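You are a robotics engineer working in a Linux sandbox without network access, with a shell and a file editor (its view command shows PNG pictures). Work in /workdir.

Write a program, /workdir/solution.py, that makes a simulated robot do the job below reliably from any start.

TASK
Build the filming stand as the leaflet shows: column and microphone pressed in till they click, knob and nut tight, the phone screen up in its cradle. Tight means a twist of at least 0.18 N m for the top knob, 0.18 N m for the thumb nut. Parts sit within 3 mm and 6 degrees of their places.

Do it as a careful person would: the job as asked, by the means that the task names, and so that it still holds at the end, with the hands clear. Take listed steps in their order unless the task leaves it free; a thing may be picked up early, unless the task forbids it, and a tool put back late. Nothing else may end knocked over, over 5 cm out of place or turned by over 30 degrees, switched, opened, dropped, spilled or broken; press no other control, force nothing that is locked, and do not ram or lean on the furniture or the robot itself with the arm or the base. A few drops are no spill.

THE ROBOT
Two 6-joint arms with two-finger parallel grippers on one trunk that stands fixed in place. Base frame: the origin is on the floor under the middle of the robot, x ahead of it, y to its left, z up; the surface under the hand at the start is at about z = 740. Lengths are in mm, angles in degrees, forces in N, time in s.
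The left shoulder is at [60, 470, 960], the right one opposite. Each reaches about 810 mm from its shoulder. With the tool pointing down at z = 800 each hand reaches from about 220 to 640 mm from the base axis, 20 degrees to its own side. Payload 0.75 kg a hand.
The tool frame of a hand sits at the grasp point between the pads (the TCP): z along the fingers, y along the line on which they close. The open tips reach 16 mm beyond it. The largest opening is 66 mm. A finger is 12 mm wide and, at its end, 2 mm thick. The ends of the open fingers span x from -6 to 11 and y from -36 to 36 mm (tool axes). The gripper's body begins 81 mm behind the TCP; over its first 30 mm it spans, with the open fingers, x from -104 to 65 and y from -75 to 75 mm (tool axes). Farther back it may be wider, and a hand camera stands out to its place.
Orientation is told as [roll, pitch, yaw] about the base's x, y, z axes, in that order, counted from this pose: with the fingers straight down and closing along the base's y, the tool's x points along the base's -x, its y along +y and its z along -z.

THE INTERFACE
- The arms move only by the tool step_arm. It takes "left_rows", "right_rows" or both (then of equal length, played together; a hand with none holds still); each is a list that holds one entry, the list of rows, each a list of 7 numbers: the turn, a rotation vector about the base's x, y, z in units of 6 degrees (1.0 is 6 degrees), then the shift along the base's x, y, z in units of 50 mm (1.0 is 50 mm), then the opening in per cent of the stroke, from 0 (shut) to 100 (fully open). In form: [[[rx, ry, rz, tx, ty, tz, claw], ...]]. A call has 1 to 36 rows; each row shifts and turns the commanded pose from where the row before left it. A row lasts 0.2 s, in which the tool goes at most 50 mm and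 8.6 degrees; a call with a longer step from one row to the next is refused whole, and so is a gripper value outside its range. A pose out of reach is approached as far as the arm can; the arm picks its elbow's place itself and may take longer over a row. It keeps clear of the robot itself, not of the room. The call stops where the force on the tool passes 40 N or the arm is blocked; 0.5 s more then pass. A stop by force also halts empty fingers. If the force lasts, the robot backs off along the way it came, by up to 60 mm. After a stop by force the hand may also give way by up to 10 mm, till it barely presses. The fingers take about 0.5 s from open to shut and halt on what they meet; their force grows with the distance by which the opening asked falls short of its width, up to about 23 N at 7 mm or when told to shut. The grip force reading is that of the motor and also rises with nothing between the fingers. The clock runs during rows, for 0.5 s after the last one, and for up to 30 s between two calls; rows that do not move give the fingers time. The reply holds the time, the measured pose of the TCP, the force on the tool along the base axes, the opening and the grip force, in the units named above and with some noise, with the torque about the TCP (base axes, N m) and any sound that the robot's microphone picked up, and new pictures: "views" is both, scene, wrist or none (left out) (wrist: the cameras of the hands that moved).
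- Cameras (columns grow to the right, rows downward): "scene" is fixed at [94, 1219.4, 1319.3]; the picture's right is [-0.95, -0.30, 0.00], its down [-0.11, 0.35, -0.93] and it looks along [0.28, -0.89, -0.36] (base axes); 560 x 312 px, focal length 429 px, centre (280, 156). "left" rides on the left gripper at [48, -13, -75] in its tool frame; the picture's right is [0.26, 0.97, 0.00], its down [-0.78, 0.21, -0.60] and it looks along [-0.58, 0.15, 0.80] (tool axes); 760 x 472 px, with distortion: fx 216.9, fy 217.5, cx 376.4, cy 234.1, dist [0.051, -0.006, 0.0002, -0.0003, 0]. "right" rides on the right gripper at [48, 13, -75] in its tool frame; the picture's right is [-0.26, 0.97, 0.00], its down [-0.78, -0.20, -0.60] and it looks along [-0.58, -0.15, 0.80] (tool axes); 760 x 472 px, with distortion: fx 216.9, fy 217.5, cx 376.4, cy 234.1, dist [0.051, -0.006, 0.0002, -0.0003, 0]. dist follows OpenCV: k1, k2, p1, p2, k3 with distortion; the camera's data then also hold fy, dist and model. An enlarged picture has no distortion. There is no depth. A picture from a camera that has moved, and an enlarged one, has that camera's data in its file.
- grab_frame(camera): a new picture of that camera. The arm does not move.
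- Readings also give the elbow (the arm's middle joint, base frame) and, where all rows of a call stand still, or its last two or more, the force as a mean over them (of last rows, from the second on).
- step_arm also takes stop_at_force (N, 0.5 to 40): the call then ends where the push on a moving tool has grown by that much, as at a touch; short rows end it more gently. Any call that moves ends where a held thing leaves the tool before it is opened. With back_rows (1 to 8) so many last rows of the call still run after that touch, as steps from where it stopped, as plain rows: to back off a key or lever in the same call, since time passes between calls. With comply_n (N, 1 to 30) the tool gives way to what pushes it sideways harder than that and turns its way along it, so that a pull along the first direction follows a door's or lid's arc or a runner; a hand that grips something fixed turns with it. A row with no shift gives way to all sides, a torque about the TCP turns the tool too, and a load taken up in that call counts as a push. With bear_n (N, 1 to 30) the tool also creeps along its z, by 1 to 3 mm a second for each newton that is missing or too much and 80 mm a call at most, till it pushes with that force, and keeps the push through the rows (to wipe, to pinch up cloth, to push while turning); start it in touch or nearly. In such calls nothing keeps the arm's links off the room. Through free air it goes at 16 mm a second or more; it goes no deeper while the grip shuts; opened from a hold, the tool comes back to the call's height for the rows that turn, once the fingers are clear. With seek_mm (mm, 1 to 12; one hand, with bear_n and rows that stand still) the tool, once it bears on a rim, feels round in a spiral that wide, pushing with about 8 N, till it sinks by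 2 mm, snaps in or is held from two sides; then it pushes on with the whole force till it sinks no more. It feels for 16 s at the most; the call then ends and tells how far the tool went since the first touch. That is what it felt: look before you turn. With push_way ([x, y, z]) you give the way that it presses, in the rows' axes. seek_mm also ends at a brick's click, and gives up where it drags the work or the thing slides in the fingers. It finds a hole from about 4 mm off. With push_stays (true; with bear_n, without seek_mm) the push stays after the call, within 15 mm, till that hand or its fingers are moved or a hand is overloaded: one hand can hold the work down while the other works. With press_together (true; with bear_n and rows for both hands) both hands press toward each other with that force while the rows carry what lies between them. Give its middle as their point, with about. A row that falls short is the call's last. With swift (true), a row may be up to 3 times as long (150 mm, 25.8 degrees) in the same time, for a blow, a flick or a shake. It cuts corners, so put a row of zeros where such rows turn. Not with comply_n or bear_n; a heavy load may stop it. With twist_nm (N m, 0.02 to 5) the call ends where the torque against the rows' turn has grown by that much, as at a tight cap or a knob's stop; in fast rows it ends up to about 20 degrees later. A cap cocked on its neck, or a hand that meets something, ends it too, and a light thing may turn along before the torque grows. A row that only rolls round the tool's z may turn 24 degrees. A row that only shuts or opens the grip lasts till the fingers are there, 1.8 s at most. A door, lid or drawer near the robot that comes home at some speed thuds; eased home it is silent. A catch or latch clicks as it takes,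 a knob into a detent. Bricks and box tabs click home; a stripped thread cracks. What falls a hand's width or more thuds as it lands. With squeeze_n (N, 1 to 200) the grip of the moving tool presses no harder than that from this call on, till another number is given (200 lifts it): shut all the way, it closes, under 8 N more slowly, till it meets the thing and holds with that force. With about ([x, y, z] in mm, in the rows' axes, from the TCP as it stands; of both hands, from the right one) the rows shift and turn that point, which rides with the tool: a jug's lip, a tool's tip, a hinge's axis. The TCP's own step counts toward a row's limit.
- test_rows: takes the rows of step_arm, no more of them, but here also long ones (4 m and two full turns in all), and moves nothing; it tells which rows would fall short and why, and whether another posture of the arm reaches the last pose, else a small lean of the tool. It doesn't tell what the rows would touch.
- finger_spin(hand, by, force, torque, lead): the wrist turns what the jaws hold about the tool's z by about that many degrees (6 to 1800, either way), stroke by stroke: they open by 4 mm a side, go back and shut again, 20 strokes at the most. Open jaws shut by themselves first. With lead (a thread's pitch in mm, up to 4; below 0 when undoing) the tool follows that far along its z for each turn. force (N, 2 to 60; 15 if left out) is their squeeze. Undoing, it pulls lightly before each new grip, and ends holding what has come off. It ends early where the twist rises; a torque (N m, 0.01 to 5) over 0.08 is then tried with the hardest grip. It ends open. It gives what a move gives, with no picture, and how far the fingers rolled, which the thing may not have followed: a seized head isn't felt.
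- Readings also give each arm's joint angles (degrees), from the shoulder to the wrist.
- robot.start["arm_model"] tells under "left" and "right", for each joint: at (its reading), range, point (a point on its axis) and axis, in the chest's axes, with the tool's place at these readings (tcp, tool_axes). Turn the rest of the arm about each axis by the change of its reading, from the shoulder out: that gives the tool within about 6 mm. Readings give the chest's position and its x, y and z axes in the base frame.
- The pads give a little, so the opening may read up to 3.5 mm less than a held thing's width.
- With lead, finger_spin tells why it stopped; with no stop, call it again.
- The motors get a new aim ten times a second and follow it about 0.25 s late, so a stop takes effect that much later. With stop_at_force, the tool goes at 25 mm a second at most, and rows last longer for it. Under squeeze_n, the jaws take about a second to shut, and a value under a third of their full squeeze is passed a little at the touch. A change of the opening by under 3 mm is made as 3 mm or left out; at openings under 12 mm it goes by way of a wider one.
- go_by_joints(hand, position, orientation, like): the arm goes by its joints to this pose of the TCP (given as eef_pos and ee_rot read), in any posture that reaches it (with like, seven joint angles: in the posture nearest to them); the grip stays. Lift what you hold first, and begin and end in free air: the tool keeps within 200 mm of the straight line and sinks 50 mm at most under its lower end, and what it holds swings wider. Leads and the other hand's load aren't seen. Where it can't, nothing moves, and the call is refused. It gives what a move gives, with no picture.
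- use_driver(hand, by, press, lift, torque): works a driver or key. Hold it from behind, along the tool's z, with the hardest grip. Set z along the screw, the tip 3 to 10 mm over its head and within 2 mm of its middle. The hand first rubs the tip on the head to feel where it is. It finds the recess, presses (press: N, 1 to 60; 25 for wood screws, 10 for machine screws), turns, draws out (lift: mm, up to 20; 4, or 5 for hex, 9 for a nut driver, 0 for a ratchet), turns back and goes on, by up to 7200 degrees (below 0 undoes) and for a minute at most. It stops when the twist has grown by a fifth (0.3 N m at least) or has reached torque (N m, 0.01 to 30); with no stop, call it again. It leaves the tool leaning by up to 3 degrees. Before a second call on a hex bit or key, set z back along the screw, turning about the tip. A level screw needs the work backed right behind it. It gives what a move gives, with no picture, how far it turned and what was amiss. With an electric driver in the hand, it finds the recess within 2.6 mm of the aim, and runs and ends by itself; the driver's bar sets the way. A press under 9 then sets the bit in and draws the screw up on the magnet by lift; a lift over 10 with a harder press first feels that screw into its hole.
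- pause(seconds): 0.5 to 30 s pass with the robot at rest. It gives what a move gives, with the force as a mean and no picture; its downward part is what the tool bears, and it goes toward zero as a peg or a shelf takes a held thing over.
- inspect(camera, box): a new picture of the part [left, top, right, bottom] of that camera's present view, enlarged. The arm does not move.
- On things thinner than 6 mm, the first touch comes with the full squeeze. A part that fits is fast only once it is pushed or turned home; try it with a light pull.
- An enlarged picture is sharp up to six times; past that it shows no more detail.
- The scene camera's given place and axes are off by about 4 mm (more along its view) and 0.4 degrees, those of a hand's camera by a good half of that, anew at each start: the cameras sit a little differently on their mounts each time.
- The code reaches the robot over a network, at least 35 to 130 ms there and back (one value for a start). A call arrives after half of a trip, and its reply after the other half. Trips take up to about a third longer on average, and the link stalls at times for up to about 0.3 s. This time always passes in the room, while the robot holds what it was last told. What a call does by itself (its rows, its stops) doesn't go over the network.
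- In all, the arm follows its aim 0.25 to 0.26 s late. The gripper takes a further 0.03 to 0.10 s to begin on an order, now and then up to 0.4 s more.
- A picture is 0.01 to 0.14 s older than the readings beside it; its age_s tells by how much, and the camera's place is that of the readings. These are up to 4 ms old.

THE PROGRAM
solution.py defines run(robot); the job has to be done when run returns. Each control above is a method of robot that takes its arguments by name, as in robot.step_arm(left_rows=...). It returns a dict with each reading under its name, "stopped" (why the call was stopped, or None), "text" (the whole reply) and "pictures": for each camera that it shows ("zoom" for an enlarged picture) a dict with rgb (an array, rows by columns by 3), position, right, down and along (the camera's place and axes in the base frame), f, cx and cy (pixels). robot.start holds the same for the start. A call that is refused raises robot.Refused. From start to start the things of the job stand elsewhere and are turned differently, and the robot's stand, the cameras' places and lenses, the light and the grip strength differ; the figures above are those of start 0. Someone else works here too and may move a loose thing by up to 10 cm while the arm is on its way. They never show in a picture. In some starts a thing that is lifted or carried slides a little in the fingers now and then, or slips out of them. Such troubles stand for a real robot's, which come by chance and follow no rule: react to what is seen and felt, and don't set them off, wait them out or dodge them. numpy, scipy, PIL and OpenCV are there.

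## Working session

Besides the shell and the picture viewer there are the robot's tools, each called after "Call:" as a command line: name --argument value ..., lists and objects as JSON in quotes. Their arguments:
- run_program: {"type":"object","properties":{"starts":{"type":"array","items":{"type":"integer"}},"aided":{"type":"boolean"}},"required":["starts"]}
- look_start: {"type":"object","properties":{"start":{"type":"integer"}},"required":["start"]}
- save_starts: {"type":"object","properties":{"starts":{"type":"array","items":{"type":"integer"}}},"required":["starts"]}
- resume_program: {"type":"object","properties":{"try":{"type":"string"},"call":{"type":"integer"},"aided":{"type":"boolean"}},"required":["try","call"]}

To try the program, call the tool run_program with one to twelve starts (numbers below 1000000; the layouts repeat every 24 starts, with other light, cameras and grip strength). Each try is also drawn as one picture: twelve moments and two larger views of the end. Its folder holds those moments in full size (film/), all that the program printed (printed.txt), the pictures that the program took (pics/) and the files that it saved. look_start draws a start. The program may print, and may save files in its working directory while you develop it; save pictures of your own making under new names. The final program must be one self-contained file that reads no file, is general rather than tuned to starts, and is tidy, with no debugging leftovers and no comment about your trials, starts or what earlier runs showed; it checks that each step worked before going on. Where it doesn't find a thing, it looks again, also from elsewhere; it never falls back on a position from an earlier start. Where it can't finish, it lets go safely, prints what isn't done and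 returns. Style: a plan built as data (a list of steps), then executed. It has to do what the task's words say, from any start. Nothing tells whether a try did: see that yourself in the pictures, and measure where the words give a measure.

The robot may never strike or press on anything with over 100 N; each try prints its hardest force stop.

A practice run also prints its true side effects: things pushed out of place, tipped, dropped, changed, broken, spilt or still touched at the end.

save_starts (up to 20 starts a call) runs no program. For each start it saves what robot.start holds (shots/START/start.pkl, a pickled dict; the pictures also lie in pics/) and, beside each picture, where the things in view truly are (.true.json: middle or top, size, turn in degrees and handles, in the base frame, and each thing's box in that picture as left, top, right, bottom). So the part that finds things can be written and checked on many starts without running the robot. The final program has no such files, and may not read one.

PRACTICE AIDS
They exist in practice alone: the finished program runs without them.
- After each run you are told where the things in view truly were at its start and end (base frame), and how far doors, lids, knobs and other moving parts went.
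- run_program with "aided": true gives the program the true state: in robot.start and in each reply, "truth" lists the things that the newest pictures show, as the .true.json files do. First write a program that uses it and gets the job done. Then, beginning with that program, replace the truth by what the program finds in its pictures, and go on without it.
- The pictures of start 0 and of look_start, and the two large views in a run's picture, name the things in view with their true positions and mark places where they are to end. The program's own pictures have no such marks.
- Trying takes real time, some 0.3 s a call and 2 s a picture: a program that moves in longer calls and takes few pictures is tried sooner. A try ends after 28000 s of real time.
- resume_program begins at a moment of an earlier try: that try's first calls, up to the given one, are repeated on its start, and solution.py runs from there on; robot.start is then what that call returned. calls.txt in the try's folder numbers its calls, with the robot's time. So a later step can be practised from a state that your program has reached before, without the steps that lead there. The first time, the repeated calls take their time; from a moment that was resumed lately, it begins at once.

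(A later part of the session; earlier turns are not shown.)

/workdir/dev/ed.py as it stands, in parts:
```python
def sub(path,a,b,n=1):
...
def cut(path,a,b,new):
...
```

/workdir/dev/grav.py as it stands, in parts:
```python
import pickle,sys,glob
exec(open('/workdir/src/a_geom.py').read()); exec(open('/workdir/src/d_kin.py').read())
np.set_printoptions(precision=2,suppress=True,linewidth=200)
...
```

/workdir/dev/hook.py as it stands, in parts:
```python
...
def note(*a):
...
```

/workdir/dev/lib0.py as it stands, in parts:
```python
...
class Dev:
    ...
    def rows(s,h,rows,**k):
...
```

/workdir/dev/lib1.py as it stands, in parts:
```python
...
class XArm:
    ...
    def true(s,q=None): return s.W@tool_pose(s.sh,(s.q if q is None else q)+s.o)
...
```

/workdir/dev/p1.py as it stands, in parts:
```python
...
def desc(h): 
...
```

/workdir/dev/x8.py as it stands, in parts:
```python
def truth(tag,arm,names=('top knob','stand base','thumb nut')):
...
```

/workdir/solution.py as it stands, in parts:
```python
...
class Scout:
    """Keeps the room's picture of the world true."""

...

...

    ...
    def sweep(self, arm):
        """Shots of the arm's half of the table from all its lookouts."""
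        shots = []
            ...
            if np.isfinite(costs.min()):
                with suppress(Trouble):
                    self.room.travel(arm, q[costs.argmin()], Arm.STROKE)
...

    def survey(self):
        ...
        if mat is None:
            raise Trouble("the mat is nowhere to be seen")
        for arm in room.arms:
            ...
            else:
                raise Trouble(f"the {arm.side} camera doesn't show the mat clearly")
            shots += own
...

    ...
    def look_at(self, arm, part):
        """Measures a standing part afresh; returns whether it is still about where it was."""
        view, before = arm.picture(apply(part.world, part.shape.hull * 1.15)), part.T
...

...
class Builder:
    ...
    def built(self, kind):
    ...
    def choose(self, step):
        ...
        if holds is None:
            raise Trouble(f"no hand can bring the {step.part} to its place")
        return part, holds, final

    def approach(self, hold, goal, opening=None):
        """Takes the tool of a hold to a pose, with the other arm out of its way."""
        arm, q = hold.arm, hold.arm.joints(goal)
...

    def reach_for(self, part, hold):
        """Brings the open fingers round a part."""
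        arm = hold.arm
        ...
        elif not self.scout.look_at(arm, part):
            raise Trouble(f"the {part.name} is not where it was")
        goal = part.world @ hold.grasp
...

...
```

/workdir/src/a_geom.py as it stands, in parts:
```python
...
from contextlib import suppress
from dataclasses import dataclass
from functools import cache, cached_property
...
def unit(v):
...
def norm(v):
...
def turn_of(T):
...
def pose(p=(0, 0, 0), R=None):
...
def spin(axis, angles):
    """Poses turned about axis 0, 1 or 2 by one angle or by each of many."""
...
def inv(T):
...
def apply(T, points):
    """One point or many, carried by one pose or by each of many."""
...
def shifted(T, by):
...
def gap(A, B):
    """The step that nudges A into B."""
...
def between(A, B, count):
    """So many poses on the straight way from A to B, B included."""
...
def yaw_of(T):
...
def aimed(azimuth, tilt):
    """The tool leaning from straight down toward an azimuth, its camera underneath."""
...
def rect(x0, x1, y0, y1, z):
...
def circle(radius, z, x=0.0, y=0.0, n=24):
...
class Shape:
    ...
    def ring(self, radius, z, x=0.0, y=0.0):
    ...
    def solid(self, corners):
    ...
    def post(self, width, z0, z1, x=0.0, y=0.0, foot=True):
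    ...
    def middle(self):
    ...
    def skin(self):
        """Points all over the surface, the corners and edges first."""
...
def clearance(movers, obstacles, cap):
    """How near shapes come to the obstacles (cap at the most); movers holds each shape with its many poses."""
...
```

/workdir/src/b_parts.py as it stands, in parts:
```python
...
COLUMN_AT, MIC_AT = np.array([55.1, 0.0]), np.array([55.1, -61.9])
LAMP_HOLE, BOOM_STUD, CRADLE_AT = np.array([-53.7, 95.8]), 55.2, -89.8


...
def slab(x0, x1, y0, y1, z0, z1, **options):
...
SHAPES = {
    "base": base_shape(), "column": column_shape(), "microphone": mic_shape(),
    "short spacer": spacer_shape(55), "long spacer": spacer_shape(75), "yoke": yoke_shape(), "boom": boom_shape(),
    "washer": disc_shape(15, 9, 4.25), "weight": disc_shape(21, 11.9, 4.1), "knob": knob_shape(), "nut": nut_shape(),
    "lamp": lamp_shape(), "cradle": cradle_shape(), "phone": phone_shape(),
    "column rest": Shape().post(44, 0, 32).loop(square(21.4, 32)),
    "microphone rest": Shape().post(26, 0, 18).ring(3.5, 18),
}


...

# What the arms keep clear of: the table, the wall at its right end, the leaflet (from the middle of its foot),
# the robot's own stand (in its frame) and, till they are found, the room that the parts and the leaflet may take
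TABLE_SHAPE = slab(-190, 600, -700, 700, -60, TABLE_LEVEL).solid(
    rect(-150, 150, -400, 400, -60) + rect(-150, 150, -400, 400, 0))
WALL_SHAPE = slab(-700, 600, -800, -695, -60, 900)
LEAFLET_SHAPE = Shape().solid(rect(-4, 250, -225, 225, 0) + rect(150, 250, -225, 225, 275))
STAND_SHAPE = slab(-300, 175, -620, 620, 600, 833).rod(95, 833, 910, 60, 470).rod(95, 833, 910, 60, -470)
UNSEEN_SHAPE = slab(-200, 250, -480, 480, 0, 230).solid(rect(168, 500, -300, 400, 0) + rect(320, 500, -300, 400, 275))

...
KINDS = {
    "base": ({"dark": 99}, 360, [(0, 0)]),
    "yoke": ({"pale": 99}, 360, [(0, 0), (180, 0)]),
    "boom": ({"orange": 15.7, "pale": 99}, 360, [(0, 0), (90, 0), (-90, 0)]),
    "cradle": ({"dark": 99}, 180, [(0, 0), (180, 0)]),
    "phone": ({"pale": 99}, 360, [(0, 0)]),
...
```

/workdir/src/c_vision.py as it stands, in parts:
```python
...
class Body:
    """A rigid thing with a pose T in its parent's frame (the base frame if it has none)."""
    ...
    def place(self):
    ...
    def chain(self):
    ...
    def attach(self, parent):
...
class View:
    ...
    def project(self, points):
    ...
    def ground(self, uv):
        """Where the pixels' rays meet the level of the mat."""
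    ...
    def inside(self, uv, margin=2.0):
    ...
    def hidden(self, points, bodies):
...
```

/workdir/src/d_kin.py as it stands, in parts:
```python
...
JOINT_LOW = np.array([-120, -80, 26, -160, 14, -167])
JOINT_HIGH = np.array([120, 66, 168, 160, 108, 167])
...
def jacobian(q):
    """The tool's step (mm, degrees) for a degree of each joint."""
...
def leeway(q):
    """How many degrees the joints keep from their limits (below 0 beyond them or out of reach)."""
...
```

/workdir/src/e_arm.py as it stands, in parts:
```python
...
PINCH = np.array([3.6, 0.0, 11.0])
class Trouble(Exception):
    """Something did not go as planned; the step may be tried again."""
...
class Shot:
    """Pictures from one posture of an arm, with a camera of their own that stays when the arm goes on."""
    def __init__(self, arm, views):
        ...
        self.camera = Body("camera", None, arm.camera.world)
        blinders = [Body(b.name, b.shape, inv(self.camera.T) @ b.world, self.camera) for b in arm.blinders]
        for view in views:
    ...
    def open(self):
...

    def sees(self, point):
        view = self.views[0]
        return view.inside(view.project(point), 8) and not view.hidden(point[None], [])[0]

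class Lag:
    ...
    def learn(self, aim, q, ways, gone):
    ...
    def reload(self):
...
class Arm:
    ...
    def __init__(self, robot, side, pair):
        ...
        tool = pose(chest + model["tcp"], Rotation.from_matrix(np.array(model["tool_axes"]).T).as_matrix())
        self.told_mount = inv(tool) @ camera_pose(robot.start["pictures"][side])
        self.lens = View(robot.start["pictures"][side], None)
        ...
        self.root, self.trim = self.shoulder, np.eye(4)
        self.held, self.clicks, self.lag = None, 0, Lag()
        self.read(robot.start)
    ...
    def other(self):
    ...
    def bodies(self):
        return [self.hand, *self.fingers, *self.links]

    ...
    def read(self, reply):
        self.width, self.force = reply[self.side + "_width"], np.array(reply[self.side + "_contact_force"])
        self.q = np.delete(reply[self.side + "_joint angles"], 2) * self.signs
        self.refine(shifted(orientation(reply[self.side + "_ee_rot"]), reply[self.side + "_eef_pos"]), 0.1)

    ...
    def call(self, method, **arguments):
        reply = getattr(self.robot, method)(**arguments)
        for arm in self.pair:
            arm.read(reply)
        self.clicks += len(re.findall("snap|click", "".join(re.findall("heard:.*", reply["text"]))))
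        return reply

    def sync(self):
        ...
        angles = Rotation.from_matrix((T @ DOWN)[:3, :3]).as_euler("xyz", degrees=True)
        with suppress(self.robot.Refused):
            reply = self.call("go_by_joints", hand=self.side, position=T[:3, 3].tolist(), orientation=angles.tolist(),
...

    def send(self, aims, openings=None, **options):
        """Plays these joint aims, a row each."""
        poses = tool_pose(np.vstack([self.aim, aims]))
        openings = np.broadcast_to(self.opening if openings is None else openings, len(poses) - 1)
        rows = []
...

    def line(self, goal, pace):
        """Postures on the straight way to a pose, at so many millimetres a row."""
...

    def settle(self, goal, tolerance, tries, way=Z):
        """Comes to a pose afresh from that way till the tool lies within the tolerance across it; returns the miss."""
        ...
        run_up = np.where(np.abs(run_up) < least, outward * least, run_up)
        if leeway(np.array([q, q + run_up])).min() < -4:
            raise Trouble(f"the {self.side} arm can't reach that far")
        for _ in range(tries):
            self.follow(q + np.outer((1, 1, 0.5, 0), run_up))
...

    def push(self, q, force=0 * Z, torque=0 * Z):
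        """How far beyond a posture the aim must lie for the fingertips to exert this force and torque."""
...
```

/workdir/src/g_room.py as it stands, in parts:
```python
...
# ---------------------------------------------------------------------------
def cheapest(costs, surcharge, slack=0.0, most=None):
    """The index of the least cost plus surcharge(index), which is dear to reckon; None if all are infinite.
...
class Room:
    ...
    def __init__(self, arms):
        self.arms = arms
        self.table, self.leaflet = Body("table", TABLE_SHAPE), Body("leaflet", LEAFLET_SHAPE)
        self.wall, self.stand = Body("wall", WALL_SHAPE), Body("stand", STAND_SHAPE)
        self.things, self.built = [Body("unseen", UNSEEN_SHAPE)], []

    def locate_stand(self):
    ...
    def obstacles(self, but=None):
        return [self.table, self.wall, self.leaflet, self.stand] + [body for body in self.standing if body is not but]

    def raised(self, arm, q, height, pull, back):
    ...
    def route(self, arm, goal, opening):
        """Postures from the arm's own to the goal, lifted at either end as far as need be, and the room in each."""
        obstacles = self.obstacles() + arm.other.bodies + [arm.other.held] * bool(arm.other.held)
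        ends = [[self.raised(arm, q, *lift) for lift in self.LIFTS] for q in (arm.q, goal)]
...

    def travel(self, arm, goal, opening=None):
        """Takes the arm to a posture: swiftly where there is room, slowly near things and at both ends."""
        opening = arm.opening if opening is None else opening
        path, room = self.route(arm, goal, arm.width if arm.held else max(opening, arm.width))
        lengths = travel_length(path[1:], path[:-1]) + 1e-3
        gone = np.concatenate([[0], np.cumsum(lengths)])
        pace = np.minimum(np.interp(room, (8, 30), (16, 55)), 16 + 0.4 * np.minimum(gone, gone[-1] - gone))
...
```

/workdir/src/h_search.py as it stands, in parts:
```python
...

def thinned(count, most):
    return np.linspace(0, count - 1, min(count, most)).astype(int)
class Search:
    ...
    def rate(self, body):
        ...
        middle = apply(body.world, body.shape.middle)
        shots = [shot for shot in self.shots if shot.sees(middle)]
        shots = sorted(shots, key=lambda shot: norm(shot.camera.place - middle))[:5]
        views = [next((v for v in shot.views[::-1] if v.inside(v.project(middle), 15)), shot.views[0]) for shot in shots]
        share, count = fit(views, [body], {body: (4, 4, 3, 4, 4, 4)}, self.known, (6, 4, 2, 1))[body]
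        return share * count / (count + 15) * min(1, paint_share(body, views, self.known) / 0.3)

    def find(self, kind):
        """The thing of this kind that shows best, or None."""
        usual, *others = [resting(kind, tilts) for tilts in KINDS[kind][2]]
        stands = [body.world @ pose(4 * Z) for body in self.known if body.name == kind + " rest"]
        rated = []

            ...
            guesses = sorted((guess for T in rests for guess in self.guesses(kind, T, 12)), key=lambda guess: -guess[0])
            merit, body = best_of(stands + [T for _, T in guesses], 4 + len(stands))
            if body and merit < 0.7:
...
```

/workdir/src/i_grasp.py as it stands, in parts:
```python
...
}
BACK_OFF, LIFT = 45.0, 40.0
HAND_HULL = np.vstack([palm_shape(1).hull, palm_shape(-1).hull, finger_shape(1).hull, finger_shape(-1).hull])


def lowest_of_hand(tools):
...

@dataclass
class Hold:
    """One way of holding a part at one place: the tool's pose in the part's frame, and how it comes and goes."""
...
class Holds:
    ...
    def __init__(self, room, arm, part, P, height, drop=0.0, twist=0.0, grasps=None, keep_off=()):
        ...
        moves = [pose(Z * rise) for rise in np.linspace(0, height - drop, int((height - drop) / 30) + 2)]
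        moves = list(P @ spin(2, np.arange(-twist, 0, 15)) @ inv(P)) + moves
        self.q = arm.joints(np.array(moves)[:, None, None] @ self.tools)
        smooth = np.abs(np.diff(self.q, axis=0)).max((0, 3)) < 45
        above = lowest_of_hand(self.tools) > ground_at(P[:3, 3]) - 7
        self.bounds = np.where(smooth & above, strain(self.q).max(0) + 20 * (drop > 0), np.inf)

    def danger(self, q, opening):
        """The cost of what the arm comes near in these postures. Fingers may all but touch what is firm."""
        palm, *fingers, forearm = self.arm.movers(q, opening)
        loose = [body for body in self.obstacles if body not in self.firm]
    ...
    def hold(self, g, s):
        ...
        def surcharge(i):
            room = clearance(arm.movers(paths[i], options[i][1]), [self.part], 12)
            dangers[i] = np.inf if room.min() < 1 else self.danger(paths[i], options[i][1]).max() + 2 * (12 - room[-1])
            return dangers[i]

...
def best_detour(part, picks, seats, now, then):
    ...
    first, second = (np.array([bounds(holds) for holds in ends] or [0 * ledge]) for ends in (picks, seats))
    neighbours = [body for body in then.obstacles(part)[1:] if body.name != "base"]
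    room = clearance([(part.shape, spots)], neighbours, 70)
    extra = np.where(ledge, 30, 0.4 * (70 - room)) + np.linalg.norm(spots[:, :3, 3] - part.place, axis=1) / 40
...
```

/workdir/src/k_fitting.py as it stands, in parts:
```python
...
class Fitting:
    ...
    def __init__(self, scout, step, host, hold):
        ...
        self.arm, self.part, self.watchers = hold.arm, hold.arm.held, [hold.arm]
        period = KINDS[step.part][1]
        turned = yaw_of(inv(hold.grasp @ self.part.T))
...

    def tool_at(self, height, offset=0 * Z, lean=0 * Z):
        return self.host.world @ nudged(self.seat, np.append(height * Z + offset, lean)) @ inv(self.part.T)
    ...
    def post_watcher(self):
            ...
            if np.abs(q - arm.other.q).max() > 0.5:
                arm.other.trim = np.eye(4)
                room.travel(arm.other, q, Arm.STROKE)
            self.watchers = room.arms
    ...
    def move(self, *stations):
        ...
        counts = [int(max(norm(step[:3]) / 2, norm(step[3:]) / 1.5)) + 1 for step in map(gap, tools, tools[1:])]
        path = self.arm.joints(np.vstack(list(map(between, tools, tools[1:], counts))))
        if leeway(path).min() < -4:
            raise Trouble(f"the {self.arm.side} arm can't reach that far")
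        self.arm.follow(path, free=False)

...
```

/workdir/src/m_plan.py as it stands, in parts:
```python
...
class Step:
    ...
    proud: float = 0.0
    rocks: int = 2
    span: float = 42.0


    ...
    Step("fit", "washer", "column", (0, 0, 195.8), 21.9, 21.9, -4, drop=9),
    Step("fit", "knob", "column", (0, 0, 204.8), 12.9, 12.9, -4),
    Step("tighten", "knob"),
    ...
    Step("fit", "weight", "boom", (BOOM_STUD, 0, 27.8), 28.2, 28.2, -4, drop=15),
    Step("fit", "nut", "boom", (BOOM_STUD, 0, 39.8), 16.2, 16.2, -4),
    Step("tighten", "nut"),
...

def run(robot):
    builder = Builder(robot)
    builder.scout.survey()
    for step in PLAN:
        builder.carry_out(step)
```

```bash
cd /workdir && cp -r src old/src_ctx5 && python3 - <<'E'
exec(open('dev/ed.py').read())
# ---- parts
sub('b_parts.py','''    "microphone rest": Shape().post(26, 0, 18).ring(3.5, 18),
''','''    "microphone rest": Shape().post(26, 0, 18).ring(3.5, 18),
    "leaflet": Shape().solid(rect(-4, 250, -225, 225, 0) + rect(150, 250, -225, 225, 275)),
''')
cut('b_parts.py','# What the arms keep clear of','TABLE_SHAPE','''# What the arms keep clear of: the table, the wall at its right end, the robot's own stand (in its frame)
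# and, till they are found, the room that the parts and the leaflet may take
''')
cut('b_parts.py','LEAFLET_SHAPE =','STAND_SHAPE','')
sub('b_parts.py','''UNSEEN_SHAPE = slab(-200, 250, -480, 480, 0, 230).solid(rect(168, 500, -300, 400, 0) + rect(320, 500, -300, 400, 275))''','''UNSEEN_SHAPE = slab(-200, 250, -480, 480, 0, 230).solid(rect(168, 500, -350, 400, 0) + rect(320, 500, -350, 400, 275))''')
sub('b_parts.py','''LAMP_HOLE, BOOM_STUD, CRADLE_AT = np.array([-53.7, 95.8]), 55.2, -89.8
''','''LAMP_HOLE, BOOM_STUD, CRADLE_AT, PITCH = np.array([-53.7, 95.8]), 55.2, -89.8, 1.25
''')
# ---- arm
sub('e_arm.py','''    def sees(self, point):
        view = self.views[0]
        return view.inside(view.project(point), 8) and not view.hidden(point[None], [])[0]''','''    def sees(self, point, hiders):
        view = self.views[0]
        return view.inside(view.project(point), 8) and not view.hidden(point[None], hiders)[0]''')
sub('e_arm.py','''        blinders = [Body(b.name, b.shape, inv(self.camera.T) @ b.world, self.camera) for b in arm.blinders]''','''        blinders = [Body(body.name, body.shape, inv(self.camera.T) @ body.world, self.camera)
                    for body in arm.blinders + [arm.held] * bool(arm.held)]''')
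sub('e_arm.py','''        self.held, self.clicks, self.lag = None, 0, Lag()''','''        self.held, self.hold, self.clicks, self.lag = None, None, 0, Lag()''')
sub('e_arm.py','''        return [self.hand, *self.fingers, *self.links]''','''        return [self.hand, *self.fingers, *self.links] + [self.held] * bool(self.held)''')
sub('e_arm.py','''        self.width, self.force = reply[self.side + "_width"], np.array(reply[self.side + "_contact_force"])
''','''        self.width, self.force = reply[self.side + "_width"], np.array(reply[self.side + "_contact_force"])
        self.moment = np.array(reply[self.side + "_moment"])
''')
sub('e_arm.py','''        reply = getattr(self.robot, method)(**arguments)
''','''        try:
            reply = getattr(self.robot, method)(**arguments)
        except self.robot.Refused as refusal:
            raise Trouble(f"the {self.side} arm refused a move ({refusal})") from refusal
''')
sub('e_arm.py','with suppress(self.robot.Refused):','with suppress(Trouble):')
sub('e_arm.py','def send(self, aims, openings=None, **options):','def send(self, aims):')
cut('e_arm.py','        openings = np.broadcast_to','    def line(self','''        rows, claw = [], min(100 * self.opening / self.STROKE, 100)
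        for step in gap(poses[:-1], poses[1:]):
            n = int(max(norm(step[:3]) / 48, norm(step[3:]) / 8.3)) + 1
            rows += [[*(step[3:] / 6 / n).tolist(), *(step[:3] / 50 / n).tolist(), float(claw)]] * n
        for start in range(0, len(rows), 36):
            reply = self.call("step_arm", **{self.side + "_rows": [rows[start:start + 36]]})
            if reply["stopped"]:
                self.aim = self.q.copy()
                raise Trouble(f"the {self.side} arm was stopped ({reply['stopped']})")
        self.aim = np.array(aims[-1])

    def follow(self, path, free=True):
        """Goes through these postures, a row each. In free air the lag is learnt."""
        start = self.q
        if leeway(path).min() < min(leeway(start), 0) - 4:
            raise Trouble(f"the {self.side} arm can't reach that far")
        ways = np.clip(np.diff(np.vstack([start, path]), axis=0) / 0.04, -1, 1)
        aims = self.lag.aim(path, ways)
        self.send(np.vstack([aims, aims[-1]]))
        if free:
            self.lag.learn(self.aim, self.q, ways[-1], norm((self.q - start) * (1, 1, 1, 0.5, 0.5, 0.2)))

''')
cut('e_arm.py','    def line(self','    def settle(','''    def glide(self, goal, pace, free=True):
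        """Goes straight to a pose, at so many millimetres a row."""
        step = gap(self.hand.T, goal)
        count = int(max(norm(step[:3]) / pace, norm(step[3:]) / 5)) + 1
        self.follow(self.joints(between(self.hand.T, goal, count)), free)

    def swing(self, axis, start, angles, free):
        """Takes the tool round the z of a frame, from the first of two angles off the pose start to the second."""
        turns = spin(2, np.linspace(*angles, int(np.ptp(angles) / 6) + 2)[1:])
        self.follow(self.joints(axis @ turns @ inv(axis) @ start), free)

''')
sub('e_arm.py','''        if leeway(np.array([q, q + run_up])).min() < -4:
            raise Trouble(f"the {self.side} arm can't reach that far")
        for _ in range(tries):''','''        for _ in range(tries):''')
cut('e_arm.py','    def push(self',None,'''    def push(self, q, force):
        """How far beyond a posture the aim must lie for the fingertips to exert this force."""
        J, R = jacobian(q + self.errors[6:12]), self.root[:3, :3]
        torque = np.cross(self.hand.T[:3, :3] @ PINCH / 1000, force)
        return (np.degrees(J[:3].T @ (force @ R)) / 1000 + J[3:].T @ (torque @ R)) / Lag.STIFFNESS

    def bear_down(self, start, force):
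        """Presses down where the tool touched at the pose start, stirring a little; returns how far it had sunk."""
        sunk = (apply(start, PINCH) - apply(self.hand.T, PINCH))[2]
        q = self.joints(shifted(start, -sunk * Z))
        if leeway(q) < -8:
            raise Trouble(f"the {self.side} arm can't reach that far")
        aim = self.lag.aim(q, np.sign(self.push(q, -Z)))
        self.send([aim + self.push(q, push) for push in (*circle(2, -force, n=4), -force * Z)])
        return sunk

    def relax(self):
        """Stays where it is and presses no more."""
        self.send(np.linspace(self.aim, self.lag.aim(self.q), 4)[1:])

    def twist_about(self, point):
        """The torque on the tool about the upright through a point."""
        lever = (self.hand.place - point) @ self.root[:3, :3] / 1000
        return (self.moment + np.cross(lever, self.force))[2]

    def grip(self, opening):
        self.opening = opening
        self.send([self.aim])
''')
# ---- room
sub('g_room.py','''        self.table, self.leaflet = Body("table", TABLE_SHAPE), Body("leaflet", LEAFLET_SHAPE)
        self.wall, self.stand = Body("wall", WALL_SHAPE), Body("stand", STAND_SHAPE)
        self.things, self.built = [Body("unseen", UNSEEN_SHAPE)], []
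''','''        self.table, self.wall = Body("table", TABLE_SHAPE), Body("wall", WALL_SHAPE)
        self.stand = Body("stand", STAND_SHAPE)
        self.things, self.built, self.shunned = [Body("unseen", UNSEEN_SHAPE)], [], []
''')
sub('g_room.py','''        return [self.table, self.wall, self.leaflet, self.stand] + [body for body in self.standing if body is not but]
''','''        return [self.table, self.wall, self.stand] + [body for body in self.standing if body is not but]

    def loose(self, kind):
        return [body for body in self.things if body.name == kind and body not in self.built]

    def seat(self, step):
        """A step's host, and the pose in which its part is to sit."""
        host = next(body for body in self.built if body.name == step.host)
        return host, host.world @ pose(step.seat)

    def lift_for(self, part):
        """How far a part has to rise to be free of what it sits in or on."""
        lifts = LIFT + np.arange(0, 200, 10)
        free = clearance([(part.shape, shifted(part.world, np.outer(lifts, Z)))], self.obstacles(part), 7) > 6
        return lifts[free.argmax()]
''')
sub('g_room.py','''self.obstacles() + arm.other.bodies + [arm.other.held] * bool(arm.other.held)''','self.obstacles() + arm.other.bodies')
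sub('g_room.py','''        """Takes the arm to a posture: swiftly where there is room, slowly near things and at both ends."""
        opening = arm.opening if opening is None else opening
''','''        """Takes the arm to a posture: swiftly where there is room, slowly near things and at both ends."""
        if leeway(goal) < -4:
            raise Trouble(f"the {arm.side} arm can't reach that far")
        opening, arm.trim = 0 if arm.held else opening, np.eye(4)
''')
sub('g_room.py','def travel(self, arm, goal, opening=None):','def travel(self, arm, goal, opening=Arm.STROKE):')
sub('g_room.py','''def cheapest(''','''BACK_OFF, LIFT = 45.0, 40.0


def cheapest(''')
sub('i_grasp.py','BACK_OFF, LIFT = 45.0, 40.0\n','')
# ---- search
sub('h_search.py','''        shots = [shot for shot in self.shots if shot.sees(middle)]
        shots = sorted(shots, key=lambda shot: norm(shot.camera.place - middle))[:5]
        views = [next((v for v in shot.views[::-1] if v.inside(v.project(middle), 15)), shot.views[0]) for shot in shots]
        share, count = fit(views, [body], {body: (4, 4, 3, 4, 4, 4)}, self.known, (6, 4, 2, 1))[body]
        return share * count / (count + 15) * min(1, paint_share(body, views, self.known) / 0.3)

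    def find(self, kind):
        """The thing of this kind that shows best, or None."""
        usual, *others = [resting(kind, tilts) for tilts in KINDS[kind][2]]
        stands = [body.world @ pose(4 * Z) for body in self.known if body.name == kind + " rest"]
''','''        shots = [shot for shot in self.shots if shot.sees(middle, self.known)]
        shots = sorted(shots, key=lambda shot: norm(shot.camera.place - middle))[:5]
        views = [shot.views[int(shot.views[1].inside(shot.views[1].project(middle), 15))] for shot in shots]
        score = fit(views, [body], {body: (4, 4, 3, 4, 4, 4)}, self.known, (6, 4, 2, 1))[body]
        return merit_of(score) * min(1, paint_share(body, views, self.known) / 0.3)

    def find(self, kind, hints=()):
        """The thing of this kind that shows best, or None. hints: poses in which it may well be."""
        usual, *others = [resting(kind, tilts) for tilts in KINDS[kind][2]]
        hints = [*hints, *(body.world @ pose(4 * Z) for body in self.known if body.name == kind + " rest")]
''')
sub('h_search.py','best_of(stands + [T for _, T in guesses], 4 + len(stands))','best_of(hints + [T for _, T in guesses], 4 + len(hints))')
sub('h_search.py','''def thinned(''','''def merit_of(score):
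    """How well a fit went, from 0 to 1, by the share and the number of its points that found an edge."""
    share, count = score
    return share * count / (count + 15)


def thinned(''')
# ---- grasp
sub('i_grasp.py','''        moves = list(P @ spin(2, np.arange(-twist, 0, 15)) @ inv(P)) + moves
        self.q = arm.joints(np.array(moves)[:, None, None] @ self.tools)
''','''        self.turns = int(np.ceil(twist / 9))
        moves = list(P @ spin(2, np.linspace(-twist, 0, self.turns, endpoint=False)) @ inv(P)) + moves
        self.q = arm.joints(np.array(moves)[:, None, None] @ self.tools)
''')
sub('i_grasp.py','''strain(self.q).max(0) + 20 * (drop > 0), np.inf)
''','''strain(self.q).max(0) + 20 * (drop > 0), np.inf)
        for failed in room.shunned:
            alike = self.tools[..., :3, 2] @ (failed.part.T @ failed.grasp)[:3, 2] > 0.93
            self.bounds += 40 * alike * (failed.arm is arm)
''')
sub('i_grasp.py','''            room = clearance(arm.movers(paths[i], options[i][1]), [self.part], 12)
            dangers[i] = np.inf if room.min() < 1 else self.danger(paths[i], options[i][1]).max() + 2 * (12 - room[-1])
''','''            path, opening = np.vstack([q[:self.turns], paths[i]]), options[i][1]
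            room = clearance(arm.movers(path, opening), [self.part], 12)
            dangers[i] = np.inf if room.min() < 1 else self.danger(path, opening).max() + 2 * (12 - room[-1])
''')
sub('i_grasp.py','@dataclass\nclass Hold:','@dataclass(eq=False)\nclass Hold:')
sub('i_grasp.py','''    neighbours = [body for body in then.obstacles(part)[1:] if body.name != "base"]
''','''    neighbours = [body for body in {*now.obstacles(part), *then.obstacles(part)} if body.name not in ("table", "base")]
''')
E
cat > src/j_scout.py <<'E'
# ---------------------------------------------------------------------------
# Looking
# ---------------------------------------------------------------------------
PARKED = np.array([-8.0, -20.0, 105.0, 0.0, 90.0, 0.0])
# Where the right hand looks over its half of the table from: x, y, azimuth and tilt (the left one's are mirrored),
# and how these change from one round of looking to the next
LOOKOUTS = [(-120, -260, 0, 12), (-20, -400, 75, 15), (30, -300, 140, 0), (-40, -140, -70, 5), (-150, -150, 35, 25)]
DETOURS = [(0, 0, 0, 0), (30, -90, -35, 5), (-50, 70, 40, 10)]
HAND_DOUBT, SEAT_DOUBT = (1.5, 1.5, 1.5, 0.25, 0.25, 0.25), (0.3, 0.3, 0.5, 0.4, 0.4, 0.8)
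BASE_DOUBT, GRIP_DOUBT = (1.5, 1.5, 0.1, 0.03, 0.03, 0.6), (2, 0.6, 2, 1.5, 3, 1.5)
GOOD_FIT, FAIR_FIT = 0.68, 0.52


class Scout:
    """Keeps the room's picture of the world true."""

    def __init__(self, robot, room):
        self.robot, self.room, self.seats = robot, room, {}

    def park(self, arm):
        if np.abs(arm.q - PARKED).max() > 3:
            self.room.travel(arm, PARKED)

    def shoot(self, arm):
        whole = arm.picture()
        return Shot(arm, [whole, arm.picture(whole.ground(np.array([(190, 10), (570, 250)])))])

    def sweep(self, arm, detour):
        """Shots of the arm's half of the table from all its lookouts."""
        shots = []
        for x, y, azimuth, tilt in np.add(LOOKOUTS, detour):
            T = shifted(aimed(azimuth * arm.sign, tilt), (x, y * arm.sign, 280))
            inward = unit((arm.root[:3, 3] - T[:3, 3]) * (1, 1, 0))
            q = arm.joints(shifted(T, np.outer(np.arange(0, 300, 10), inward)))
            q[:, 4:] = q[:, 4:].clip(JOINT_LOW[4:] + 5, JOINT_HIGH[4:] - 5)
            movers = arm.movers(np.nan_to_num(q), Arm.STROKE, arm.load)
            room = clearance(movers, self.room.obstacles() + arm.other.bodies, 30)
            costs = strain(q) + np.arange(len(q)) + crowding(room, 15, 30, 5)
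            if np.isfinite(costs.min()):
                with suppress(Trouble):
                    self.room.travel(arm, q[costs.argmin()])
                    shots.append(self.shoot(arm))
        self.park(arm)
        return shots

    def survey(self):
        """Finds the mat, calibrates the arms on it and finds the things."""
        room, mat = self.room, mat_in(self.robot.start["pictures"]["scene"])
        for arm in room.arms:
            arm.sync()
        if mat is None:
            raise Trouble("the mat is nowhere to be seen")
        for arm in room.arms:
            arm.told_root = inv(mat) @ arm.shoulder
            arm.calibrate()
        room.locate_stand()
        shots = []
        for arm in room.arms:
            for detour in DETOURS:
                own = self.sweep(arm, detour)
                if calibrate_on_mat(arm, own) >= 3:
                    break
            else:
                raise Trouble(f"the {arm.side} camera doesn't show the mat clearly")
            shots += own
        room.locate_stand()
        self.take_stock(shots)

    def take_stock(self, shots=()):
        """Finds the base and all loose things afresh, looking from elsewhere as long as one is missing."""
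        room, shots = self.room, list(shots)
        for detour in DETOURS:
            if any(detour) or not shots:
                shots += [shot for arm in room.arms for shot in self.sweep(arm, detour)]
            if not self.seek(shots):
                break
        if not room.built:
            raise Trouble("the base is nowhere to be seen")

    def seek(self, shots):
        """Finds the things in these shots; returns how many are missing."""
        room, missing = self.room, 0
        search = Search(shots, [])
        things = [Body("leaflet", SHAPES["leaflet"], search.leaflet())]
        base = search.find("base", [body.T for body in room.built[:1]])
        if base is None:
            return len(KINDS)
        room.built = room.built or [base]
        room.built[0].T = pose(base.place, spin(2, yaw_of(base.T)))
        things += room.built
        search, held = Search(shots, things), [arm.held for arm in room.arms if arm.held]
        for kind in KINDS:
            wanted = max(1, sum(step.part == kind and step.action == "fit" for step in PLAN))
            for _ in range(wanted - sum(body.name == kind for body in things + held)):
                body = search.find(kind, [body.world for body in room.loose(kind) if body not in held])
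                things += [body] * bool(body)
                missing += not body
        room.things = things + held
        return missing

    def match(self, views, part, doubt, starts):
        """Fits a part to the views from each of these poses till one fits well; returns whether it was found."""
        before, rated = part.T, []
        for part.T in starts:
            score = fit(views, [part], {part: doubt}, self.room.things, (5, 3, 1.5, 1))[part]
            rated.append((merit_of(score), part.T))
            if rated[-1][0] > GOOD_FIT:
                break
        merit, T = max(rated, key=lambda entry: entry[0])
        part.T = T if merit > FAIR_FIT else before
        return merit > FAIR_FIT

    def look_at(self, arm, part):
        """Measures a standing part afresh; returns whether it is still about where it was."""
        view = arm.picture(apply(part.world, part.shape.hull * 1.15))
        starts = [part.T, *shifted(part.T, circle(7, 0, n=6))]
        return self.match([view], part, (3, 3, 1, 1, 1, 3), starts)

    def look_at_load(self, arm):
        """Measures how a part lies in the fingers, where it may have slid or swung; returns whether it was found."""
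        part = arm.held
        view = arm.picture(apply(part.world, part.shape.hull * 1.15))
        slides = [(0, 0, 0), *(circle(7, 0, n=6)[:, [0, 2, 1]]), *(circle(14, 0, n=8)[:, [0, 2, 1]])]
        slips = [(slide, 0) for slide in slides] + [(0, angle * side) for angle in range(10, 91, 10) for side in (-1, 1)]
        starts = [pose(PINCH + slide, spin(1, angle)) @ pose(-PINCH) @ part.T for slide, angle in slips]
        return self.match([view], part, GRIP_DOUBT, starts)

    def study(self, arms, host, mouth, span, radii=(3, 1.5, 0.8)):
        """Measures, by the cameras of these arms, how the built and the held parts lie around the mouth."""
        room, base = self.room, self.room.built[0]
        held = [arm.held for arm in arms if arm.held]
        points = mouth + span * np.vstack([circle(1, -0.5, n=8), circle(1, 1, n=8)])
        views = [arm.picture(points) for arm in arms] + [arm.picture() for arm in arms if len(arms) == 1]
        near = [body for body in room.built
                if body.shape.distance(apply(inv(body.world), mouth[None]), 200)[0] < 2 * span]
        free = {base: BASE_DOUBT, **{arm.hand: HAND_DOUBT for arm in arms}, **{part: GRIP_DOUBT for part in held}}
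        free.update({body: SEAT_DOUBT for body in host.chain() + near if body is not base})
        scores = fit(views, held + near, free, room.things, radii, self.seats)
        for arm in arms:
            arm.keep_trim()
        return {body: merit_of(score) for body, score in scores.items()}

    def gauge(self, step, part, arms):
        """Measures how a part that was let go lies to its seat, first by these arms' cameras, then from elsewhere.

        Returns the step from the seat to the part, or None if the part isn't there."""
        room, seat = self.room, pose(step.seat)
        for arm in [None] + room.arms:
            if arm:
                hiders = [body for body in room.standing if body is not part]
                shown = apply(part.world, part.shape.skin[part.shape.skin[:, 2] > part.shape.middle[2]])
                q, arms = room.vantage(arm, shown[thinned(len(shown), 30)], hiders), [arm]
                if q is None:
                    continue
                room.travel(arm, q)
            part.T = self.seats[part]
            merits = self.study(arms, part, apply(part.world, part.shape.middle), step.span, (5, 3, 1.5, 0.8))
            if merits[part] > GOOD_FIT:
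                return gap(seat, part.T)
            heights = np.arange(0, step.clear + 4, 4)
            points = apply(part.parent.world @ shifted(seat, np.outer(heights, Z)), part.shape.hull).reshape(-1, 3)
            starts = [part.T, *shifted(seat, np.outer(heights, Z))]
            if self.match([arm.picture(points) for arm in arms], part, (2, 2, 3, 4, 4, 4), starts):
                return gap(seat, part.T)
        return None
E
python3 - <<'E'
exec(open('/workdir/dev/ed.py').read())
cut('k_fitting.py','''        period = KINDS[step.part][1]''','    def tool_at','''        self.seat = pose(step.seat)

''')
sub('k_fitting.py','''                arm.other.trim = np.eye(4)
                room.travel(arm.other, q, Arm.STROKE)''','''                room.travel(arm.other, q)''')
sub('k_fitting.py','''        path = self.arm.joints(np.vstack(list(map(between, tools, tools[1:], counts))))
        if leeway(path).min() < -4:
            raise Trouble(f"the {self.arm.side} arm can't reach that far")
        self.arm.follow(path, free=False)''','''        self.arm.follow(self.arm.joints(np.vstack(list(map(between, tools, tools[1:], counts)))), free=False)''')
open('/workdir/src/k_fitting.py','a').write('''
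    def start_thread(self):
        """Gives a knob or nut its first turn, and turns the open hand back."""
        axis, start = self.host.world @ self.seat, self.tool_at(self.height - 3)
        self.arm.swing(axis, start, (0, -self.step.twist), False)
        note("started", self.miss)

    def run(self):
        step, arm = self.step, self.arm
        self.post_watcher()
        self.study((5, 3, 1.5, 0.8))
        arm.glide(self.tool_at(step.clear + 6), 5)
        if self.study()[self.part] < FAIR_FIT:
            raise Trouble(f"the {step.part} doesn't show clearly over its seat")
        if step.clear > step.gate:
            arm.glide(self.tool_at(step.gate + 6), 5)
        self.enter()
        self.slide()
        if step.twist:
            self.start_thread()
''')
E
cat > src/l_builder.py <<'E'
# ---------------------------------------------------------------------------
# Handling parts
# ---------------------------------------------------------------------------
class Hands:
    def __init__(self, room, scout):
        self.room, self.scout, self.latest = room, scout, None

    @property
    def holder(self):
        return next((arm for arm in self.room.arms if arm.held), None)

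    def approach(self, hold, goal):
        """Takes the tool of a hold to a pose, with the other arm out of its way."""
        arm, q, self.latest = hold.arm, hold.arm.joints(goal), hold
        postures = np.vstack([hold.postures, np.linspace(arm.q, np.nan_to_num(q), 6)])
        room = clearance(arm.movers(postures, Arm.STROKE, arm.load), arm.other.bodies, 40)
        if room.min() < 25 and not arm.other.hold:
            self.scout.park(arm.other)
        self.room.travel(arm, q, hold.opening)

    def reach_for(self, part, hold):
        """Brings the open fingers round a part."""
        arm = hold.arm
        self.approach(hold, shifted(part.world @ hold.grasp, BACK_OFF * hold.way))
        if part in self.room.built:
            merits = self.scout.study([arm], part, apply(part.world @ hold.grasp, PINCH), 45, (5, 3, 1.5, 0.8))
            found = merits[part] > FAIR_FIT
        else:
            found = self.scout.look_at(arm, part)
        if not found:
            raise Trouble(f"the {part.name} is not where it was")
        goal, arm.hold = part.world @ hold.grasp, hold
        for distance, pace in ((22, 10), (8, 6), (0, 4)):
            arm.glide(shifted(goal, distance * hold.way), pace)
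        if norm(apply(arm.hand.T, PINCH) - apply(goal, PINCH)) > 1.4:
            arm.settle(goal, 1.2, 3, hold.way)

    def shut(self, arm):
        arm.grip(0)
        if abs(arm.width - arm.hold.width) > 4:
            raise Trouble(f"the {arm.hold.part.name} is not between the fingers")

    def withdraw(self, arm):
        """Lets go and draws the hand back."""
        hold, part = arm.hold, arm.held
        arm.relax()
        if part:
            part.attach(None)
            arm.held = None
            arm.lag.reload()
        arm.grip(hold.opening)
        arm.glide(shifted(arm.hand.T, BACK_OFF * hold.way), 8)
        arm.hold = None

    def pick(self, part, hold):
        arm, lift = hold.arm, self.room.lift_for(part)
        self.reach_for(part, hold)
        seen = apply(inv(arm.hand.T) @ part.world, hold.grasp[:3, 3])
        self.shut(arm)
        part.parent, part.T, arm.held = arm.hand, shifted(inv(hold.grasp), seen * (1, 0, 1)), part
        arm.lag.reload()
        arm.glide(shifted(arm.hand.T, lift * Z), 8)
        arm.hold = None

    def sits_right(self, hold):
        """Whether the held part lies in the fingers as the hold has it."""
        arm, part = hold.arm, hold.arm.held
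        if arm.width < hold.width - 5 or not self.scout.look_at_load(arm):
            raise Trouble(f"the {part.name} has slipped")
        slip = part.T @ hold.grasp
        return norm(apply(slip, PINCH) - PINCH) < 4.5 and norm(turn_of(slip)) < 8

    def carry(self, part, first, last, height):
        """Brings a part so high over its next place; returns False if it shifts in the fingers on the way."""
        picked = not first.arm.held
        if picked:
            self.pick(part, first)
        part.T = part.T @ first.grasp @ inv(last.grasp)
        if picked and not self.sits_right(last):
            return False
        self.approach(last, shifted(last.part.T @ inv(part.T), height * Z))
        return self.sits_right(last)

    def set_down(self, hold):
        arm, part = hold.arm, hold.arm.held
        goal, arm.hold = hold.part.T @ inv(part.T), hold
        arm.glide(shifted(goal, 8 * Z), 8)
        arm.glide(shifted(goal, -3 * Z), 3, free=False)
        self.withdraw(arm)
        part.T = hold.part.T
        if not self.scout.look_at(arm, part):
            raise Trouble(f"the {part.name} didn't stay where it was set down")

    def put_away(self, arm):
        """Sets down what an arm holds, wherever there is room."""
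        part = arm.held
        holds = best_detour(part, [Held(arm)], [], self.room, self.room)[1]
        if holds is None:
            raise Trouble(f"there is no room to set the {part.name} down")
        first, last = holds
        part.T = part.T @ first.grasp @ inv(last.grasp)
        self.approach(last, shifted(last.part.T @ inv(part.T), LIFT * Z))
        self.set_down(last)

    def touch(self, part, hold):
        """Lays the hand on a built part, ready to press; returns the tool's pose."""
        self.reach_for(part, hold)
        self.shut(hold.arm)
        if hold.width == 0:
            hold.arm.glide(shifted(hold.arm.hand.T, -6 * Z), 2, free=False)
        return hold.arm.hand.T

    def back_out(self, arm):
        """Frees an arm from whatever it was at, keeping what it still holds."""
        if arm.held and arm.width < 8:
            self.room.things.remove(arm.held)
            arm.held = None
        if arm.held and arm.hold:
            arm.glide(shifted(arm.hand.T, self.room.lift_for(arm.held) * Z), 4, free=False)
        elif arm.hold:
            self.withdraw(arm)
        arm.hold = None
        arm.sync()


# ---------------------------------------------------------------------------
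# Carrying out the steps
# ---------------------------------------------------------------------------
class Builder:
    TWISTS = (105, 75, 50, 32, 20)

    def __init__(self, robot):
        arms = []
        for side in ("right", "left"):
            Arm(robot, side, arms)
        self.room = Room(arms)
        self.scout = Scout(robot, self.room)
        self.hands = Hands(self.room, self.scout)
        self.placed, self.watchers, self.foreseen, self.clicks = {}, arms, False, 0

    def carry_out(self, step):
        """Does a step; after any trouble it looks round afresh and tries again, another way."""
        self.room.shunned = []
        for attempt in range(6):
            try:
                if attempt:
                    self.recover()
                return getattr(self, step.action)(step)
            except Trouble as trouble:
                print(f"Trouble in '{step.action} {step.part}': {trouble}")
        raise Trouble(f"'{step.action} {step.part}' failed again and again")

    def stand_back(self):
        for action in (self.hands.back_out, self.scout.park):
            for arm in sorted(self.room.arms, key=lambda arm: -arm.hand.place[2]):
                with suppress(Trouble):
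                    action(arm)

    def recover(self):
        hands = self.hands
        self.room.shunned += [hands.latest] * bool(hands.latest)
        hands.latest, self.foreseen, self.watchers = None, False, []
        self.stand_back()
        self.scout.take_stock()
        if hands.holder and not self.scout.look_at_load(hands.holder):
            hands.put_away(hands.holder)

    def retire(self):
        """Leaves the hands empty and clear of the work."""
        self.stand_back()
        if self.hands.holder:
            with suppress(Trouble):
                self.hands.put_away(self.hands.holder)
            self.stand_back()

    # Fitting

    def seats(self, room, step, part, arms, grasps=None):
        return [Holds(room, arm, part, room.seat(step)[1], step.clear + 20, drop, step.twist, grasps)
                for arm in arms for drop in {0, step.drop}]

    def picks(self, room, part):
        return [Holds(room, arm, part, part.world, room.lift_for(part)) for arm in room.arms]

    def foresee(self, steps):
        """Sets aside the parts that the stand will hem in before their turn comes."""
        room, then = self.room, copy(self.room)
        then.things, then.built = list(room.things), list(room.built)
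        for step in steps:
            if step.action != "fit" or step in self.placed:
                continue
            for part in then.loose(step.part)[:1]:
                if norm(part.place - room.built[0].place) < 240:
                    before, after = (min(best_carry(p)[0] for p in self.picks(r, part)) for r in (room, then))
                    if after > max(before + 40, 70):
                        holds = best_detour(part, self.picks(room, part), self.seats(then, step, part, room.arms),
                                            room, then)[1]
                        note("ASIDE", part.name, before, after, holds and holds[1].part.place)
                        if holds:
                            if self.hands.carry(part, *holds, LIFT):
                                self.hands.set_down(holds[1])
                            else:
                                self.hands.put_away(holds[0].arm)
                then.things.remove(part)
            then.built.append(Body(step.part, SHAPES[step.part], then.seat(step)[1]))
            then.things.append(then.built[-1])
        self.foreseen = True

    def choose(self, step):
        """The part for a step, the two holds of its next leg and whether that leg ends in its seat."""
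        room, holder = self.room, self.hands.holder
        parts = [holder.held] if holder else room.loose(step.part)
        if not parts:
            raise Trouble(f"the {step.part} is nowhere to be seen")
        picks = {part: [Held(holder)] if holder else self.picks(room, part) for part in parts}
        seats = self.seats(room, step, parts[0], room.arms)
        direct = self.seats(room, step, parts[0], [holder], picks[parts[0]][0].grasps) if holder else seats
        options = [(*best_carry(a, b), part, True) for part in parts for a in picks[part] for b in direct
                   if a.arm is b.arm]
        for part in parts:
            if min(option[0] for option in options) > 130:
                cost, holds = best_detour(part, picks[part], seats, room, room)
                options.append((cost + 40, holds, part, False))
        _, holds, part, final = min(options, key=lambda option: option[0])
        if holds is None:
            raise Trouble(f"no hand can bring the {step.part} to its place")
        return part, holds, final

    def bring(self, step):
        """Takes the step's part one leg of its way: into its seat, or to where a better grip can be had."""
        hands, room = self.hands, self.room
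        part, (first, last), final = self.choose(step)
        if not hands.carry(part, first, last, step.clear + 20 if final else LIFT):
            return
        if not final:
            return hands.set_down(last)
        fitting = Fitting(self.scout, step, room.seat(step)[0], last)
        last.arm.hold, self.clicks = last, sum(arm.clicks for arm in room.arms)
        fitting.run()
        height = min(max(fitting.height, 0), step.proud)
        hands.withdraw(last.arm)
        part.parent, part.T = fitting.host, shifted(fitting.seat, height * Z)
        self.placed[step], self.scout.seats[part], self.watchers = part, part.T, fitting.watchers
        room.built.append(part)

    def is_seated(self, step):
        """Checks the part that was let go in a step. If it doesn't sit right, it counts as loose again."""
        part = self.placed[step]
        miss = self.scout.gauge(step, part, self.watchers)
        note("GAUGE", step.part, miss)
        if miss is not None and norm(miss[:2]) < 2.2 and miss[2] < step.proud + 2 and np.abs(miss[3:5]).max() < 4:
            self.scout.seats[part] = shifted(pose(step.seat), miss[2] * Z * (step.proud > 0))
            return True
        self.room.built.remove(self.placed.pop(step))
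        part.attach(None)
        if miss is None:
            raise Trouble(f"the {step.part} is not in its seat")
        return False

    def fit(self, step):
        hands = self.hands
        if hands.holder and hands.holder.held.name != step.part:
            hands.put_away(hands.holder)
        if not self.foreseen and not hands.holder:
            self.foresee(PLAN[PLAN.index(step):])
        for _ in range(7):
            if step not in self.placed:
                self.bring(step)
            if step in self.placed and self.is_seated(step):
                return
        raise Trouble(f"the {step.part} doesn't get to its seat")

    # Pressing and tightening

    def fitted(self, step):
        """The step in which this one's part was fitted, and that part."""
        return next(entry for entry in self.placed.items() if entry[0].part == step.part)

    def press(self, step):
        """Presses a part down, harder and harder, till it clicks."""
        room, (fitting, part) = self.room, self.fitted(step)

        def clicked():
            return sum(arm.clicks for arm in room.arms) > self.clicks

        if not clicked():
            options = [Holds(room, arm, part, part.world, 0, grasps=grasps_of(part.name, True)) for arm in room.arms]
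            holds = min(map(best_carry, options), key=lambda option: option[0])[1]
            if holds is None:
                raise Trouble(f"no hand can press the {part.name}")
            arm, start = holds[0].arm, self.hands.touch(part, holds[0])
            for force in range(4, 32, 3):
                sunk = arm.bear_down(start, force)
                note("press", force, sunk, arm.force, arm.width)
                if clicked() or sunk > 10 or norm(arm.force) > 32:
                    break
            self.hands.withdraw(arm)
        if not clicked():
            raise Trouble(f"the {part.name} didn't click")
        part.T = self.scout.seats[part] = pose(fitting.seat)

    def choose_turn(self, part, seat, height):
        """A hold for turning a part, the angle of its strokes, and a hold by which the other hand steadies the base."""
        room, base, found = self.room, self.room.built[0], {}
        options = [(arm, twist) for arm in room.arms for twist in self.TWISTS]

        def surcharge(i):
            arm, twist = options[i]
            cost, turns = best_carry(Holds(room, arm, part, seat, height, twist=twist))
            if turns is None:
                return np.inf
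            swept = [Body("arm", shape, T) for shape, poses in arm.movers(turns[0].postures[::2], turns[0].opening)
                     for T in poses]
            more, braces = best_carry(Holds(room, arm.other, base, base.world, 0, grasps=grasps_of("base", True),
                                            keep_off=swept))
            found[i] = turns[0], twist, braces and braces[0]
            return cost + more

        i = cheapest([3000 / twist for _, twist in options], surcharge, 40)
        if i is None:
            raise Trouble(f"no hand can turn the {part.name}")
        return found[i]

    def tighten(self, step):
        """Screws a part down, stroke by stroke, till it stops the fingers; the other hand holds the base down."""
        room, hands, (fitting, part) = self.room, self.hands, self.fitted(step)
        height = max(part.T[2, 3] - fitting.seat[2], 0)
        hold, twist, brace = self.choose_turn(part, room.seat(fitting)[1], height)
        note("TURN", desc(hold), twist, desc(brace), apply(brace.grasp, PINCH), height)
        arm, start = hold.arm, hands.touch(room.built[0], brace)
        for force in (6, 12, 18):
            sunk = brace.arm.bear_down(start, force)
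            note("brace", force, sunk, brace.arm.force)
        hands.reach_for(part, hold)
        axis, height, torques = part.world, max(part.T[2, 3] - fitting.seat[2], 0), []
        for stroke in range(int((height + 1.5) / PITCH * 360 / twist) + 1):
            tool = shifted(axis @ hold.grasp, -min(PITCH * stroke * twist / 360, height) * Z)
            hands.shut(arm)
            arm.swing(axis, shifted(tool, -2 * Z), (0, -twist), False)
            torques.append(arm.twist_about(axis[:3, 3]))
            note("stroke", stroke, torques[-1], arm.moment, arm.force, gap(axis @ spin(2, -twist) @ inv(axis) @ tool, arm.hand.T), brace.arm.force, truth(arm, stroke))
            arm.grip(hold.opening)
            arm.swing(axis, tool, (-twist, 0), True)
        hands.withdraw(arm)
        hands.withdraw(brace.arm)
        self.scout.seats[part] = pose(fitting.seat)
        note("GAUGE", self.scout.gauge(fitting, part, [arm]))
E
python3 - <<'E'
exec(open('/workdir/dev/ed.py').read())
sub('a_geom.py','from dataclasses','from copy import copy\nfrom dataclasses')
sub('m_plan.py','@dataclass\n','@dataclass(frozen=True)\n')
sub('m_plan.py','    rocks: int = 2\n','    rocks: int = 2\n    twist: float = 0.0\n')
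sub('m_plan.py','(0, 0, 204.8), 12.9, 12.9, -4)','(0, 0, 204.8), 12.9, 12.9, -4, proud=9, twist=20)')
sub('m_plan.py','(BOOM_STUD, 0, 39.8), 16.2, 16.2, -4)','(BOOM_STUD, 0, 39.8), 16.2, 16.2, -4, proud=13, twist=20)')
cut('m_plan.py','def run(robot):',None,'''def run(robot):
    builder, left = Builder(robot), list(PLAN)
    try:
        builder.scout.survey()
        while left:
            builder.carry_out(left[0])
            left.pop(0)
    except Trouble as trouble:
        print(f"Giving up: {trouble}. Not done:", ", ".join(f"{step.action} {step.part}" for step in left))
    builder.retire()
''')
sub('j_scout.py','''        for arm in [None] + room.arms:
''','''        for arm in [None] * bool(arms) + room.arms:
''')
E
```

```text
(no output)
```

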